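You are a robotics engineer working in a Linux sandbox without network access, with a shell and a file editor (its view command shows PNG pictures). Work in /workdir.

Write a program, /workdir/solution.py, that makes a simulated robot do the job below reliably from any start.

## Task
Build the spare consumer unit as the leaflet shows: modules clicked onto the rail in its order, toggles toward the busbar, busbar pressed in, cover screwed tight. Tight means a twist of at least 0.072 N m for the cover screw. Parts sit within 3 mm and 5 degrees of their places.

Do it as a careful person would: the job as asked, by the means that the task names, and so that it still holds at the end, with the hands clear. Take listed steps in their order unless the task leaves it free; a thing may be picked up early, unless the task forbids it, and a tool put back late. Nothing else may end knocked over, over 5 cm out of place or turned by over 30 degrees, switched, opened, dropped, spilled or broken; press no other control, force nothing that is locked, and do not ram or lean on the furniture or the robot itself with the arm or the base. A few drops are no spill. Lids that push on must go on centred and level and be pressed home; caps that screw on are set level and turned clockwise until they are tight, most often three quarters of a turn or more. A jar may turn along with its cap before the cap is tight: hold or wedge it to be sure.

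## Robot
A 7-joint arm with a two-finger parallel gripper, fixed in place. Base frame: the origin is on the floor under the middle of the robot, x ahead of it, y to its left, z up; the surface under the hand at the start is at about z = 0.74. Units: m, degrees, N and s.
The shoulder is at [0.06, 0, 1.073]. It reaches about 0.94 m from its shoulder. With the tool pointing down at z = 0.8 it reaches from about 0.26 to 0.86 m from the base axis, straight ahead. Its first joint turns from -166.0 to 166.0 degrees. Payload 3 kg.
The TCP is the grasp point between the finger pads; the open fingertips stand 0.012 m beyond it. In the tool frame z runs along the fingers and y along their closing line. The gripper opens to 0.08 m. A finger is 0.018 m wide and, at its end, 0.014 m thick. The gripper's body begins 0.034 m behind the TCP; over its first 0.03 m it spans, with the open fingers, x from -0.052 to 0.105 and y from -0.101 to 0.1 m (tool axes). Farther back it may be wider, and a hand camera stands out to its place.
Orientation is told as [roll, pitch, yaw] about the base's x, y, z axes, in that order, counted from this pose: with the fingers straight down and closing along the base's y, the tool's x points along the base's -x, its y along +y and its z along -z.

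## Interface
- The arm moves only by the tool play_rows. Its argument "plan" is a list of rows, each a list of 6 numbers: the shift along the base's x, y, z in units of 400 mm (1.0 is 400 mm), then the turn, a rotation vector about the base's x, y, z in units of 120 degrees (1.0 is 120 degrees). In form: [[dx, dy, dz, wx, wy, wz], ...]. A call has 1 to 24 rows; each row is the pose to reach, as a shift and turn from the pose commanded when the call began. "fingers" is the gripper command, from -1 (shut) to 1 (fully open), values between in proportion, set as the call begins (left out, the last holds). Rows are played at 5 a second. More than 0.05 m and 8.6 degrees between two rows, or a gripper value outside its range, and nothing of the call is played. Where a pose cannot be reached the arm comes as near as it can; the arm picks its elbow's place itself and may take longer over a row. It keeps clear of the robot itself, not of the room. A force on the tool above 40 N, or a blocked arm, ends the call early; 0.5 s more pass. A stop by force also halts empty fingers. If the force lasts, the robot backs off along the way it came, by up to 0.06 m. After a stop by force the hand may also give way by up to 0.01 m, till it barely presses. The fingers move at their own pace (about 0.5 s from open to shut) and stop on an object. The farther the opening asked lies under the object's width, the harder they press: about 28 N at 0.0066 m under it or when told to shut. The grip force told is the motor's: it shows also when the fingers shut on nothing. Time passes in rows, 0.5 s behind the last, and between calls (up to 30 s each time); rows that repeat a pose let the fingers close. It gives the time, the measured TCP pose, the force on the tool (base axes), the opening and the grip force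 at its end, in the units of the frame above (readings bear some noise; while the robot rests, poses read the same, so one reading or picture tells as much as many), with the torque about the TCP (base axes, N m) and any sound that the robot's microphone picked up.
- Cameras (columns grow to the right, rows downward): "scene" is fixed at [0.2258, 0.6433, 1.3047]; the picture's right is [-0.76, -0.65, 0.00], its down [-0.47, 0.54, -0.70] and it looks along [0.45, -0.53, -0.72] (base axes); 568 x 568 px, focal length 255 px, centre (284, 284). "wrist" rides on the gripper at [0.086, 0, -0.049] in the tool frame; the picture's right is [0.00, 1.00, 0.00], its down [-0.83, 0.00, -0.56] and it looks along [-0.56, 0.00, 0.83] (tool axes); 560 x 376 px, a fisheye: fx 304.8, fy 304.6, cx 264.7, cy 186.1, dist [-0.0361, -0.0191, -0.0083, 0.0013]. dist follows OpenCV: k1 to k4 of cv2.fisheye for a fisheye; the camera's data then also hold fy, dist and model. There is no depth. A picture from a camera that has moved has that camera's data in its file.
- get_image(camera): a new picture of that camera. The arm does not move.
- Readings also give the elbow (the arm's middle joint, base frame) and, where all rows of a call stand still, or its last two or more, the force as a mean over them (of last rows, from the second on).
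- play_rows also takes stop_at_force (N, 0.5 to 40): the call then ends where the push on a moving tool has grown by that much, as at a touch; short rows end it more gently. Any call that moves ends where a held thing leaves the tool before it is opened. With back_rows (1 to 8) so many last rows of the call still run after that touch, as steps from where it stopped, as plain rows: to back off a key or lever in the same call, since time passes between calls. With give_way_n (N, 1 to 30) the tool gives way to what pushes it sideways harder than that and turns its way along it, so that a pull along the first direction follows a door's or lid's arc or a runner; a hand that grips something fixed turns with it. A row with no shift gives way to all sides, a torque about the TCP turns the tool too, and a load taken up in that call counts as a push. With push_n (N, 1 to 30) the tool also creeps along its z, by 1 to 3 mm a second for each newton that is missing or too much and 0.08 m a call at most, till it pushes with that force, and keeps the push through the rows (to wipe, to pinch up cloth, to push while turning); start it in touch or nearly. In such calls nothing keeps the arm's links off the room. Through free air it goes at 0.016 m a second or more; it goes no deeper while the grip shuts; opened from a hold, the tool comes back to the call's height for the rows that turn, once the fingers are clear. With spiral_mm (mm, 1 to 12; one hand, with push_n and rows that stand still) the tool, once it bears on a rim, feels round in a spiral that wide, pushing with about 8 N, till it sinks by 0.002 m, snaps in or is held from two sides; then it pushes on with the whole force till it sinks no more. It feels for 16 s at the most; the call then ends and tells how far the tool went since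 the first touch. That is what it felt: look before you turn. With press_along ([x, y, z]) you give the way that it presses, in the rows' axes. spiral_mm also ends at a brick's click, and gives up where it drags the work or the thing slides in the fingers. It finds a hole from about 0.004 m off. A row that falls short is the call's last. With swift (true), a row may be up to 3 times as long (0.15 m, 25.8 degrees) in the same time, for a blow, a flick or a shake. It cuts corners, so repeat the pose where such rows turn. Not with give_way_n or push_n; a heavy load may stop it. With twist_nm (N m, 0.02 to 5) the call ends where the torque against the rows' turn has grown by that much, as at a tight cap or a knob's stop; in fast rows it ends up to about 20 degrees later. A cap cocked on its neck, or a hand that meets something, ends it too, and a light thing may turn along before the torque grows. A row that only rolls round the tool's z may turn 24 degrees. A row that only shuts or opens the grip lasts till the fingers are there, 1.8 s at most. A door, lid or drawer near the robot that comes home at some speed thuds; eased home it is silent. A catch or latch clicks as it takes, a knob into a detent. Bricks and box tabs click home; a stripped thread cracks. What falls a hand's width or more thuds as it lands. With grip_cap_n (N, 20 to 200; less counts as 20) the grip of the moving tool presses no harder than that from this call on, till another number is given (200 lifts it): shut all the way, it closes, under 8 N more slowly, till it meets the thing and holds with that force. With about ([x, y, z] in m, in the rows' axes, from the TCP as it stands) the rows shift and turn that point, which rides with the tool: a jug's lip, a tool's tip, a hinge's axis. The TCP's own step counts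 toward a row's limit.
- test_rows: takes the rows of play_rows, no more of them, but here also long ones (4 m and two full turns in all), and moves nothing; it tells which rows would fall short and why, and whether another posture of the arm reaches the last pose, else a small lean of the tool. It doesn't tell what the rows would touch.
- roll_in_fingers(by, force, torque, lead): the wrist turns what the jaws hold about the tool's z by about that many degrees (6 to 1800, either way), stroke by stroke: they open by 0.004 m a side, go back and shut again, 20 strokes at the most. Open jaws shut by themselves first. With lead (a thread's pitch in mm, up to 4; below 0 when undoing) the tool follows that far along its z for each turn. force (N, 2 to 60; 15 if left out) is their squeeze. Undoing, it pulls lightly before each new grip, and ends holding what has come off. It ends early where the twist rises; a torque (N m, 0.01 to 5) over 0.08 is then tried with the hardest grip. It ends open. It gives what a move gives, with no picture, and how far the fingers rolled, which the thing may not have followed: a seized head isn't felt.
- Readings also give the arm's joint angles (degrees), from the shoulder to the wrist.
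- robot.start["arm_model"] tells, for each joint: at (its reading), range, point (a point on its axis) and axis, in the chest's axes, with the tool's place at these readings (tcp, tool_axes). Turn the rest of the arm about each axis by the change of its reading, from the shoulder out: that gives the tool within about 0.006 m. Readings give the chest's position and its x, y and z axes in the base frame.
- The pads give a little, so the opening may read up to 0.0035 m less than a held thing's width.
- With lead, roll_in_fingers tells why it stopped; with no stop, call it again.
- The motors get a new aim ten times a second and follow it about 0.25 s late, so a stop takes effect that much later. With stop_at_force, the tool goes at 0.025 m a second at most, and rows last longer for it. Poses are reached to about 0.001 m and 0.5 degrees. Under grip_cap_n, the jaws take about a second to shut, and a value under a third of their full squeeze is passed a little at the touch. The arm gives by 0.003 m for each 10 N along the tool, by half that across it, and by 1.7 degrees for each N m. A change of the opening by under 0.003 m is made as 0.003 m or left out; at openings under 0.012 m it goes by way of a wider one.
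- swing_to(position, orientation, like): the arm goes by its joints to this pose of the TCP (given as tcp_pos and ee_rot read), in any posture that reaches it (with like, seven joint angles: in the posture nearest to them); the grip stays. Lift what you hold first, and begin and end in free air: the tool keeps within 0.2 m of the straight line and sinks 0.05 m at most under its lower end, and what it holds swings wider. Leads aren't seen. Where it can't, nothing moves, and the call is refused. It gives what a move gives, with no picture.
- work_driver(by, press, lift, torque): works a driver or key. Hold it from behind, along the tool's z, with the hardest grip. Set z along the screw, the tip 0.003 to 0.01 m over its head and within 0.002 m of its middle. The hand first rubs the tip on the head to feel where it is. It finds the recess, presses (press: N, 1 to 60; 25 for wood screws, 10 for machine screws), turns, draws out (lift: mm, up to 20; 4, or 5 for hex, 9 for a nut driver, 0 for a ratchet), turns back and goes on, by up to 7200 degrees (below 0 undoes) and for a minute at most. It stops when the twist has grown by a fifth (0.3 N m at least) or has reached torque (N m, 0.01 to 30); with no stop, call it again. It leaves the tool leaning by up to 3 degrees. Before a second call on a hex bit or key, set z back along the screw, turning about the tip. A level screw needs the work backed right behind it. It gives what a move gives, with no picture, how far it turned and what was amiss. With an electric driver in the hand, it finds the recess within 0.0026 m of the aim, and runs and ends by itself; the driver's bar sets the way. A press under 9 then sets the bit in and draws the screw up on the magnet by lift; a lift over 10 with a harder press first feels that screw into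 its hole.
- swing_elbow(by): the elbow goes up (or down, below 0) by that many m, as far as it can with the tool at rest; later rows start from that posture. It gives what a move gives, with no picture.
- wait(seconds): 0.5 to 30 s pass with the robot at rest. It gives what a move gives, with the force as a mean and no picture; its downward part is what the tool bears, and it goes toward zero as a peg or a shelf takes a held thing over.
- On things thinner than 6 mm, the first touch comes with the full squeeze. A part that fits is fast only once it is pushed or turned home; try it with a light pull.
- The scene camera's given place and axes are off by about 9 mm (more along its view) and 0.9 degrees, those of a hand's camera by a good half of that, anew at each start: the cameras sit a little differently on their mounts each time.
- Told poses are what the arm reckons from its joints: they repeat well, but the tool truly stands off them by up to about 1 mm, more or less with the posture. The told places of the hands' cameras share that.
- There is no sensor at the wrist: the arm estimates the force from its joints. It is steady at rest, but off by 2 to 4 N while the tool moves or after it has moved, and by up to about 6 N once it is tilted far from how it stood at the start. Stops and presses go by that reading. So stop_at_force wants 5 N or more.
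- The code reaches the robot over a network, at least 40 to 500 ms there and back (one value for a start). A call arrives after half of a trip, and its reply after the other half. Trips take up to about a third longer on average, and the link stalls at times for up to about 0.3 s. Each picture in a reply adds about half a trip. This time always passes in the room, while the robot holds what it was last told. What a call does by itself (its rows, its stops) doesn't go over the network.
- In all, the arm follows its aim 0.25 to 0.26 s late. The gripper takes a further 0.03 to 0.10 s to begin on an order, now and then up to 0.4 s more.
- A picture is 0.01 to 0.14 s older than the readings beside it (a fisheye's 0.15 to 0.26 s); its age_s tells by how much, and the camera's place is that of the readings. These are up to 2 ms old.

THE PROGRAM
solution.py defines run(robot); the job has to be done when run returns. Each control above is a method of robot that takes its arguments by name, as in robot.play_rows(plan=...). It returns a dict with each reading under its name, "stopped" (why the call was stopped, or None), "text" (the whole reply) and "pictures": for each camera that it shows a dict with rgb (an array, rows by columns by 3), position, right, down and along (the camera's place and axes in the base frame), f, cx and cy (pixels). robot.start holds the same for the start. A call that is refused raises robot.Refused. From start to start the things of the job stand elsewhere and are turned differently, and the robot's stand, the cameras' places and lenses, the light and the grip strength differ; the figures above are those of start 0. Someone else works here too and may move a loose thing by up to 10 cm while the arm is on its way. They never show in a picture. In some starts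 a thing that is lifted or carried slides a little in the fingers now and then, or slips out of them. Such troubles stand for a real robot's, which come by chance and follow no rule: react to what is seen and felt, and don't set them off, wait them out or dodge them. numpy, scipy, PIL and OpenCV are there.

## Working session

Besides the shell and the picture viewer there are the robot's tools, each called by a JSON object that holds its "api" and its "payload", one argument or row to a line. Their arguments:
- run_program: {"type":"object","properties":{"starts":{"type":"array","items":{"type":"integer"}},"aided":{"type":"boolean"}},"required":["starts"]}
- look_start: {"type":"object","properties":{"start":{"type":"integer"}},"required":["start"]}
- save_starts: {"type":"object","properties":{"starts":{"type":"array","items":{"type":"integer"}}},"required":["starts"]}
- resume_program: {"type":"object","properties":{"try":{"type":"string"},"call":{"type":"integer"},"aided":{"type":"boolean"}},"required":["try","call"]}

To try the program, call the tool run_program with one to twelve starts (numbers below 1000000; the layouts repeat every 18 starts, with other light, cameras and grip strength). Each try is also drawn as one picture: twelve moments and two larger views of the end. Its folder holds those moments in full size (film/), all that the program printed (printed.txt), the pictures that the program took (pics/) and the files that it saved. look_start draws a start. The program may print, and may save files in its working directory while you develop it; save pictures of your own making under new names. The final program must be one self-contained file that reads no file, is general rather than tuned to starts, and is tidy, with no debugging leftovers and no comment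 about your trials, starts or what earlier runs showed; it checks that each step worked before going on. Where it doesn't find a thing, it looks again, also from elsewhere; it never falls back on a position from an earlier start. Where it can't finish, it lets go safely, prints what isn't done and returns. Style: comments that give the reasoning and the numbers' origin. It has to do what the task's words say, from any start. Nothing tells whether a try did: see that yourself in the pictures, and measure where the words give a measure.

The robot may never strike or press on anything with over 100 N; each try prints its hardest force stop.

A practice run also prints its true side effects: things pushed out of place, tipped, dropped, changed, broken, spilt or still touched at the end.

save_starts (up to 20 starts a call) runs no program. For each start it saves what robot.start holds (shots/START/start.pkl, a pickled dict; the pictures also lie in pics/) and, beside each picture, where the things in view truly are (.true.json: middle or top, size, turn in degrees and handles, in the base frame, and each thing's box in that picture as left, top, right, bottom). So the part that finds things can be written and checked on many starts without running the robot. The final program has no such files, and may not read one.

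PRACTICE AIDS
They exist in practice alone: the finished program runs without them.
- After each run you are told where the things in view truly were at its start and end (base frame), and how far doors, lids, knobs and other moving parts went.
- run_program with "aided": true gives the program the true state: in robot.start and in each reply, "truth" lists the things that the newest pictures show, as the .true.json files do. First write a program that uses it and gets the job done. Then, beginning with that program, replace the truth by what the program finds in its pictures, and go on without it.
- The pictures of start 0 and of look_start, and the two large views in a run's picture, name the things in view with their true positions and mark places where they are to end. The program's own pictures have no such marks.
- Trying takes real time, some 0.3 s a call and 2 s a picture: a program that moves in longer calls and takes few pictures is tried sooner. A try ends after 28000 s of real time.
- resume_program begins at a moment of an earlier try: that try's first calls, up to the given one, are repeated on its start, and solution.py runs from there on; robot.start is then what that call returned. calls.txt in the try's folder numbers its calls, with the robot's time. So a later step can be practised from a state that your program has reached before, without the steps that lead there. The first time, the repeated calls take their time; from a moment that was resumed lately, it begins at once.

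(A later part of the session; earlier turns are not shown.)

View /workdir/pics/screws.png

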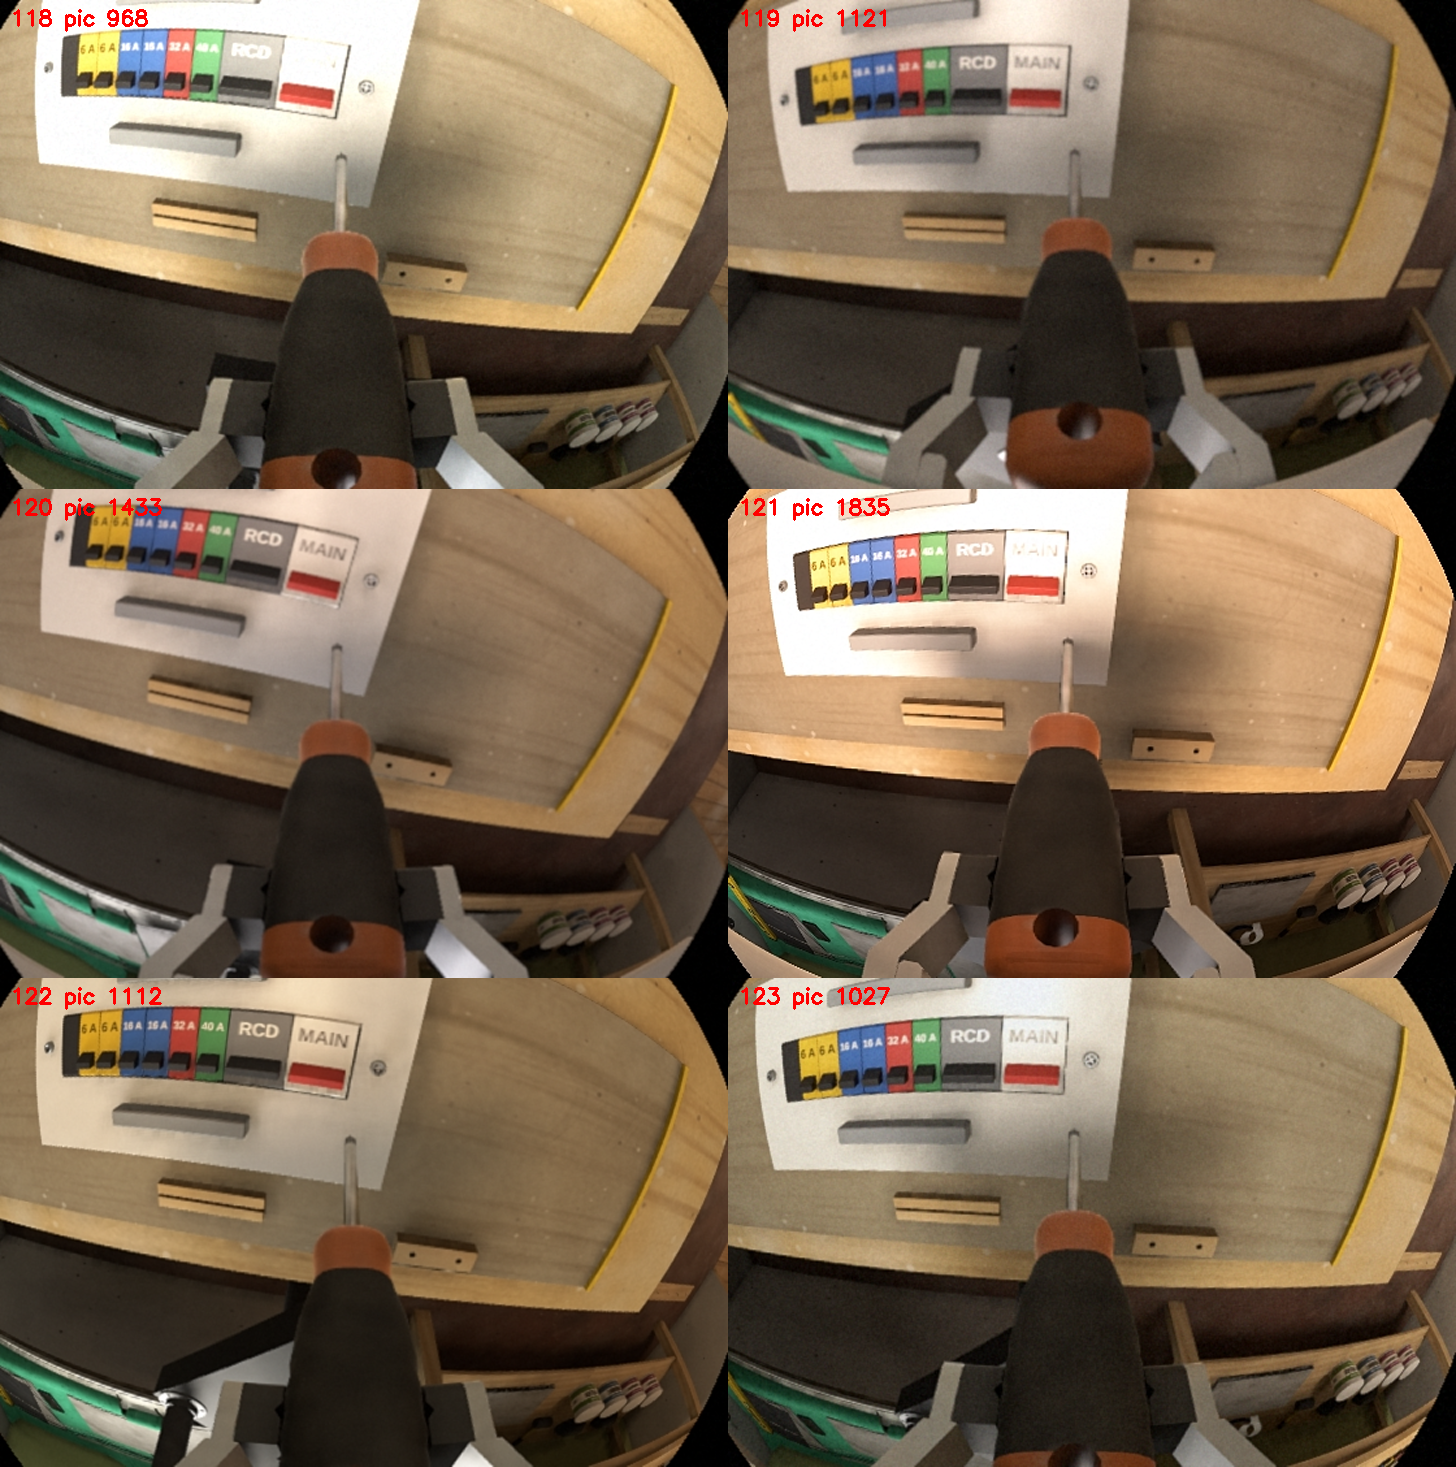

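{"api": "run_program", "payload": {
  "starts": [124,125,126,127]
}}

```text
start 124: the program ran to its end; ended at 2573 s after 1635 calls; force stops 0; side effects: none; picture: runs/054_start124/film.png
truly, at the start (base frame, m): front cover middle [0.537, 0.347, 0.778], turned -47.0 degrees; main switch middle [0.144, 0.723, 0.79], turned -45.0 degrees; safety switch middle [0.094, 0.773, 0.79], turned -45.0 degrees; forty amp breaker middle [0.027, 0.656, 0.79], turned -45.0 degrees; thirty-two amp breaker middle [0.193, 0.674, 0.79], turned -45.0 degrees; sixteen amp breaker middle [-0.037, 0.72, 0.79], turned -45.0 degrees; sixteen amp breaker middle [0.098, 0.585, 0.79], turned -45.0 degrees; six amp breaker middle [0.062, 0.621, 0.79], turned -45.0 degrees; six amp breaker middle [0.052, 0.815, 0.79], turned -45.0 degrees; blank module middle [0.106, 0.854, 0.786], turned 48.0 degrees; busbar middle [0.159, 0.424, 0.756], turned 106.0 degrees; cover screw middle [0.244, 0.364, 0.756], turned -162.0 degrees; consumer unit board middle [0.282, 0.494, 0.754], turned -45.0 degrees; consumer unit base middle [0.317, 0.529, 0.787], turned -45.0 degrees
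truly, at the end (base frame, m): front cover middle [0.315, 0.529, 0.814], turned -45.0 degrees; main switch middle [0.373, 0.471, 0.797], turned -45.0 degrees; safety switch middle [0.347, 0.497, 0.797], turned -45.0 degrees; forty amp breaker middle [0.328, 0.516, 0.797], turned -45.0 degrees; thirty-two amp breaker middle [0.316, 0.529, 0.797], turned -45.0 degrees; sixteen amp breaker middle [0.303, 0.541, 0.797], turned -45.0 degrees; sixteen amp breaker middle [0.29, 0.554, 0.796], turned -45.0 degrees; six amp breaker middle [0.265, 0.58, 0.797], turned -44.0 degrees; six amp breaker middle [0.278, 0.567, 0.797], turned -45.0 degrees; blank module middle [0.253, 0.593, 0.792], turned -45.0 degrees; cover screw middle [0.395, 0.448, 0.819], turned 14.0 degrees; cross screwdriver middle [0.445, 0.24, 0.76], turned -47.0 degrees; consumer unit board middle [0.281, 0.494, 0.754], turned -45.0 degrees; consumer unit base middle [0.316, 0.529, 0.787], turned -45.0 degrees
truly, parts that move: bench leaf turns from 0 (shut) to 90 (open) degrees: -0 at the start, -0 to -0 on the way, -0 at the end
The unit is built and both screws are tight.

start 125: the program ran to its end; ended at 2058 s after 1436 calls; force stops 0; side effects: none; picture: runs/054_start125/film.png
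truly, at the start (base frame, m): front cover middle [0.775, 0.297, 0.778], turned -45.0 degrees; main switch middle [0.391, 0.688, 0.79], turned -45.0 degrees; safety switch middle [0.383, 0.769, 0.77], turned 78.0 degrees; forty amp breaker middle [0.274, 0.621, 0.79], turned -45.0 degrees; thirty-two amp breaker middle [0.441, 0.638, 0.79], turned -45.0 degrees; sixteen amp breaker middle [0.211, 0.684, 0.79], turned -45.0 degrees; sixteen amp breaker middle [0.345, 0.55, 0.79], turned -45.0 degrees; six amp breaker middle [0.31, 0.585, 0.79], turned -45.0 degrees; six amp breaker middle [0.299, 0.78, 0.79], turned -45.0 degrees; blank module middle [0.243, 0.653, 0.786], turned -45.0 degrees; busbar middle [0.359, 0.435, 0.756], turned 144.0 degrees; cover screw middle [0.545, 0.379, 0.756], turned 135.0 degrees; consumer unit board middle [0.529, 0.458, 0.754], turned -45.0 degrees; consumer unit base middle [0.564, 0.493, 0.787], turned -45.0 degrees
truly, at the end (base frame, m): front cover middle [0.565, 0.494, 0.814], turned -45.0 degrees; main switch middle [0.622, 0.437, 0.797], turned -45.0 degrees; safety switch middle [0.597, 0.462, 0.797], turned -45.0 degrees; forty amp breaker middle [0.578, 0.481, 0.797], turned -45.0 degrees; thirty-two amp breaker middle [0.565, 0.494, 0.797], turned -45.0 degrees; sixteen amp breaker middle [0.539, 0.52, 0.797], turned -45.0 degrees; sixteen amp breaker middle [0.552, 0.507, 0.797], turned -45.0 degrees; six amp breaker middle [0.527, 0.532, 0.797], turned -45.0 degrees; six amp breaker middle [0.514, 0.545, 0.797], turned -45.0 degrees; blank module middle [0.501, 0.558, 0.793], turned -45.0 degrees; cover screw middle [0.645, 0.414, 0.819], turned -92.0 degrees; cross screwdriver middle [0.695, 0.204, 0.767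], turned -46.0 degrees; consumer unit board middle [0.529, 0.458, 0.754], turned -45.0 degrees; consumer unit base middle [0.565, 0.494, 0.787], turned -45.0 degrees
truly, parts that move: bench leaf turns from 0 (shut) to 90 (open) degrees: -0 at the start, -0 to -0 on the way, -0 at the end
The unit is built and both screws are tight.

start 126: the program ran to its end; ended at 2663 s after 1663 calls; force stops 1, the hardest at 40 N; side effects: none; picture: runs/054_start126/film.png
truly, at the start (base frame, m): front cover middle [0.608, -0.038, 0.778], turned -90.0 degrees; main switch middle [0.613, 0.51, 0.79], turned -90.0 degrees; safety switch middle [0.639, 0.589, 0.77], turned 49.0 degrees; forty amp breaker middle [0.483, 0.545, 0.79], turned -90.0 degrees; thirty-two amp breaker middle [0.613, 0.44, 0.79], turned -90.0 degrees; sixteen amp breaker middle [0.483, 0.635, 0.79], turned -90.0 degrees; sixteen amp breaker middle [0.483, 0.445, 0.79], turned -90.0 degrees; six amp breaker middle [0.483, 0.495, 0.79], turned -90.0 degrees; six amp breaker middle [0.613, 0.64, 0.79], turned -90.0 degrees; blank module middle [0.483, 0.59, 0.786], turned -90.0 degrees; busbar middle [0.449, 0.183, 0.756], turned -6.0 degrees; cover screw middle [0.495, 0.212, 0.756], turned -102.0 degrees; cover screw middle [0.446, -0.074, 0.756], turned 173.0 degrees; consumer unit board middle [0.548, 0.25, 0.754], turned -90.0 degrees; consumer unit base middle [0.598, 0.25, 0.787], turned -90.0 degrees; cross screwdriver middle [0.483, -0.045, 0.767], turned -90.0 degrees
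truly, at the end (base frame, m): front cover middle [0.599, 0.251, 0.814], turned -90.0 degrees; main switch middle [0.599, 0.17, 0.797], turned -90.0 degrees; safety switch middle [0.599, 0.206, 0.797], turned -90.0 degrees; forty amp breaker middle [0.599, 0.233, 0.797], turned -90.0 degrees; thirty-two amp breaker middle [0.599, 0.251, 0.797], turned -90.0 degrees; sixteen amp breaker middle [0.599, 0.287, 0.797], turned -90.0 degrees; sixteen amp breaker middle [0.599, 0.269, 0.797], turned -90.0 degrees; six amp breaker middle [0.599, 0.305, 0.797], turned -90.0 degrees; six amp breaker middle [0.599, 0.323, 0.797], turned -90.0 degrees; blank module middle [0.599, 0.341, 0.793], turned -90.0 degrees; cover screw middle [0.599, 0.138, 0.819], turned -115.0 degrees; cross screwdriver middle [0.486, -0.065, 0.767], turned -91.0 degrees; consumer unit board middle [0.549, 0.25, 0.754], turned -90.0 degrees; consumer unit base middle [0.599, 0.251, 0.787], turned -90.0 degrees
truly, parts that move: bench leaf turns from 0 (shut) to 90 (open) degrees: -0 at the start, -0 to -0 on the way, -0 at the end
The unit is built and both screws are tight.

start 127: the program ran to its end; ended at 2359 s after 1537 calls; force stops 0; side effects: none; picture: runs/054_start127/film.png
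truly, at the start (base frame, m): front cover middle [0.563, 0.368, 0.778], turned -45.0 degrees; main switch middle [0.179, 0.759, 0.79], turned -45.0 degrees; safety switch middle [0.129, 0.808, 0.79], turned -45.0 degrees; forty amp breaker middle [0.062, 0.692, 0.79], turned -45.0 degrees; thirty-two amp breaker middle [0.228, 0.709, 0.79], turned -45.0 degrees; sixteen amp breaker middle [-0.001, 0.755, 0.79], turned -45.0 degrees; sixteen amp breaker middle [0.133, 0.621, 0.79], turned -45.0 degrees; six amp breaker middle [0.098, 0.656, 0.79], turned -45.0 degrees; six amp breaker middle [0.087, 0.851, 0.79], turned -45.0 degrees; blank module middle [0.239, 0.807, 0.761], turned 48.0 degrees; busbar middle [0.314, 0.393, 0.756], turned 17.0 degrees; cover screw middle [0.17, 0.557, 0.756], turned -129.0 degrees; cover screw middle [0.438, 0.253, 0.756], turned -112.0 degrees; cross screwdriver middle [0.479, 0.274, 0.767], turned -45.0 degrees
truly, at the end (base frame, m): front cover middle [0.353, 0.567, 0.814], turned -45.0 degrees; main switch middle [0.41, 0.509, 0.797], turned -45.0 degrees; safety switch middle [0.385, 0.534, 0.797], turned -45.0 degrees; forty amp breaker middle [0.366, 0.553, 0.797], turned -45.0 degrees; thirty-two amp breaker middle [0.353, 0.566, 0.797], turned -45.0 degrees; sixteen amp breaker middle [0.34, 0.579, 0.797], turned -45.0 degrees; sixteen amp breaker middle [0.327, 0.592, 0.797], turned -45.0 degrees; six amp breaker middle [0.315, 0.604, 0.797], turned -45.0 degrees; six amp breaker middle [0.302, 0.617, 0.797], turned -45.0 degrees; blank module middle [0.289, 0.63, 0.793], turned -45.0 degrees; cover screw middle [0.433, 0.486, 0.819], turned -135.0 degrees; cross screwdriver middle [0.483, 0.276, 0.767], turned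 -46.0 degrees; consumer unit board middle [0.317, 0.53, 0.754], turned -45.0 degrees; consumer unit base middle [0.353, 0.566, 0.787], turned -45.0 degrees
truly, parts that move: bench leaf turns from 0 (shut) to 90 (open) degrees: -0 at the start, -0 to -0 on the way, -0 at the end
The unit is built and both screws are tight.
```

```bash
cd /workdir && md5sum solution.py runs/054_start124/solution.py runs/053_start118/solution.py && python3 - <<'EOF'
import glob,json,os,re,numpy as np,cv2
tiles=[]
for r in range(124,128):
    d=f'runs/054_start{r}'
    fs=sorted((int(os.path.basename(f).split('_')[0]),f) for f in glob.glob(d+'/pics/*_wrist.png'))
    n,f=[a for a,b in zip(fs,fs[1:]) if b[0]-a[0]>70][-1]
    row=[]
    for n,f in ((n,f),fs[-1]):
        im=cv2.resize(cv2.imread(f),None,fx=1.1,fy=1.1,interpolation=cv2.INTER_CUBIC)
        cv2.putText(im,f'{r} pic {n}',(10,25),0,.7,(0,0,255),2); row.append(im)
    tiles.append(np.hstack(row))
cv2.imwrite('pics/screws2.png',np.vstack(tiles))
EOF
awk 'NF>4' runs/05[34]_start*/calls.txt | cut -c1-160 | head
```

```text
2790eb6e687e79640c934fc7f23249d9  solution.py
2790eb6e687e79640c934fc7f23249d9  runs/054_start124/solution.py
2790eb6e687e79640c934fc7f23249d9  runs/053_start118/solution.py
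```

View /workdir/pics/screws2.png

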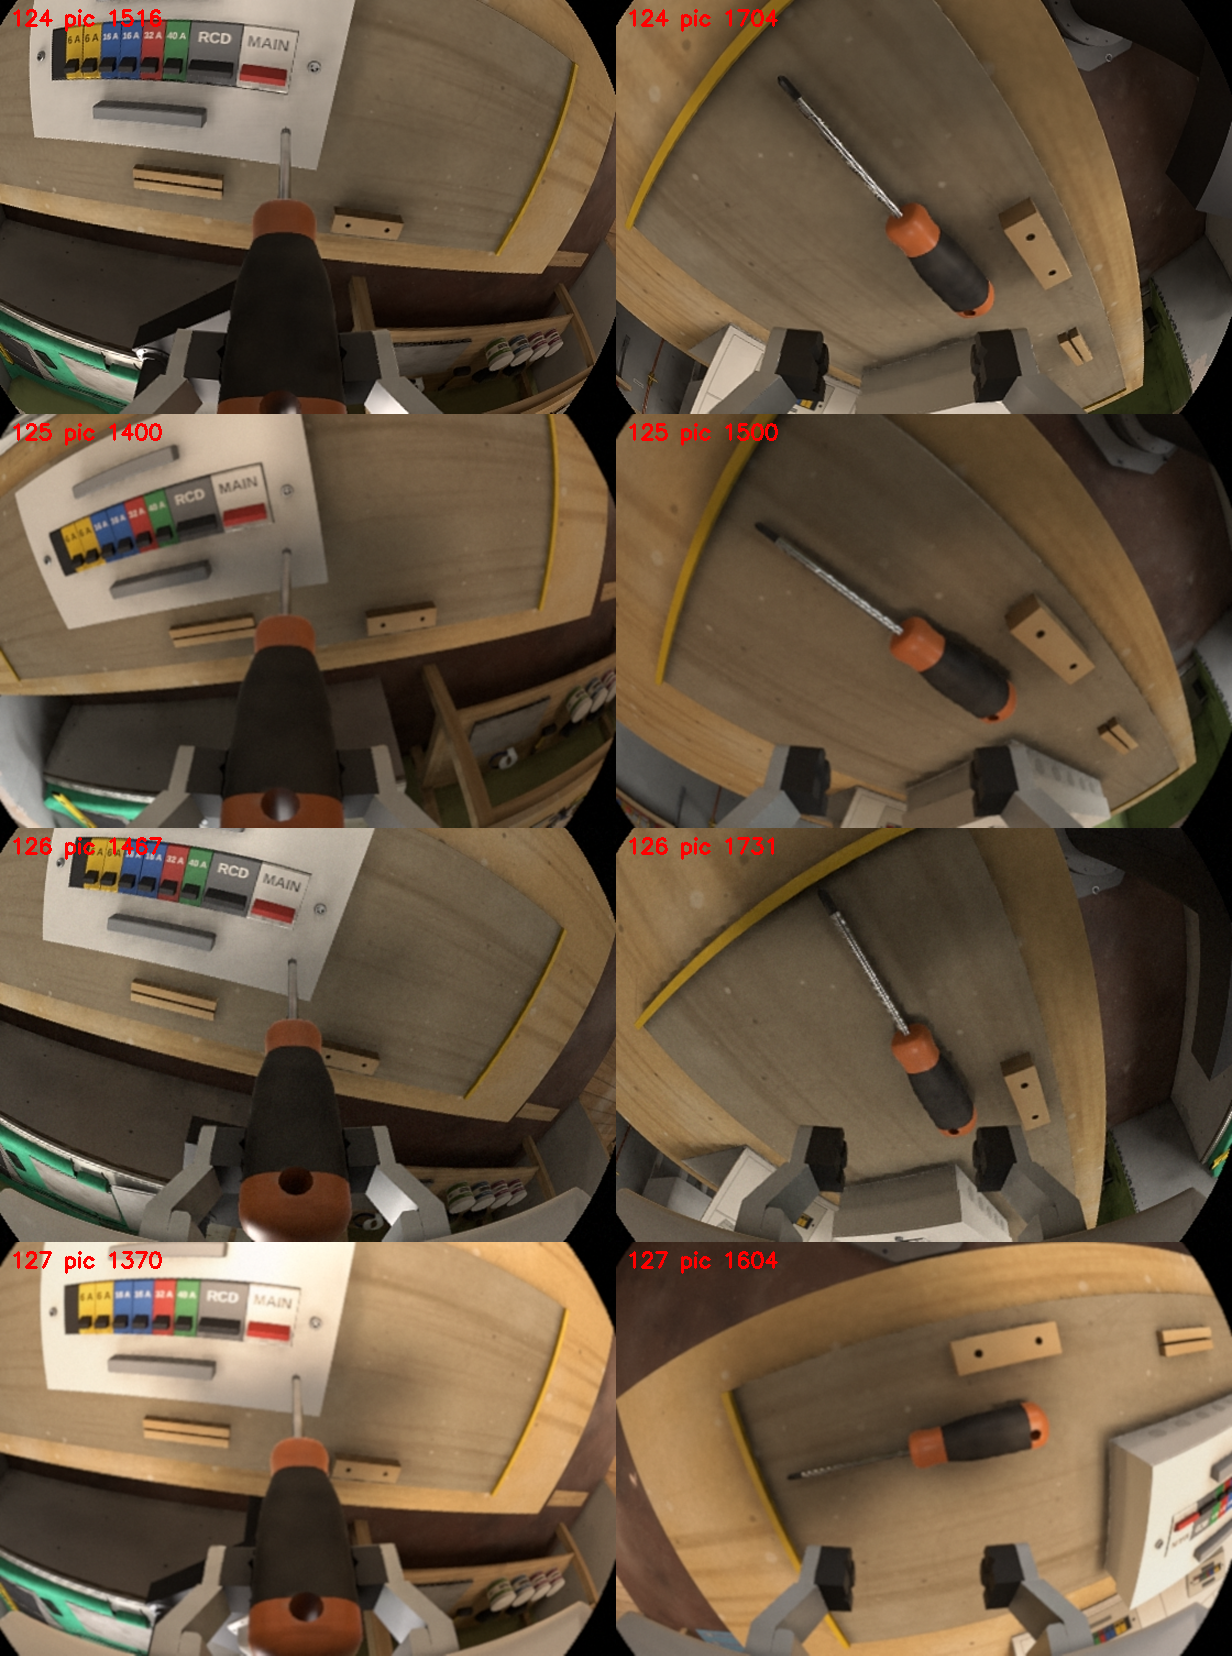

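View /workdir/runs/054_start124/film.png

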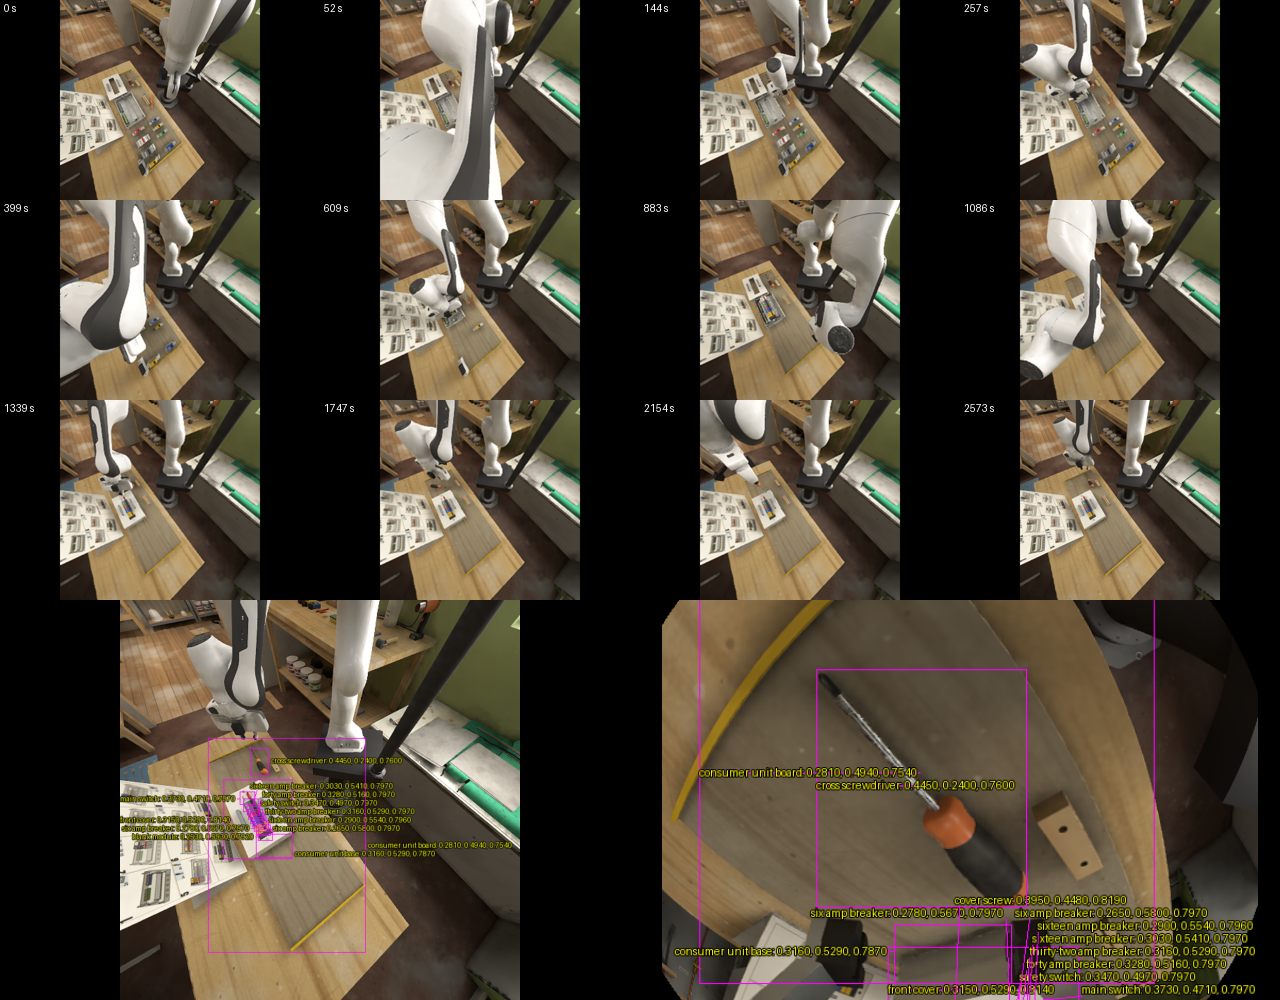

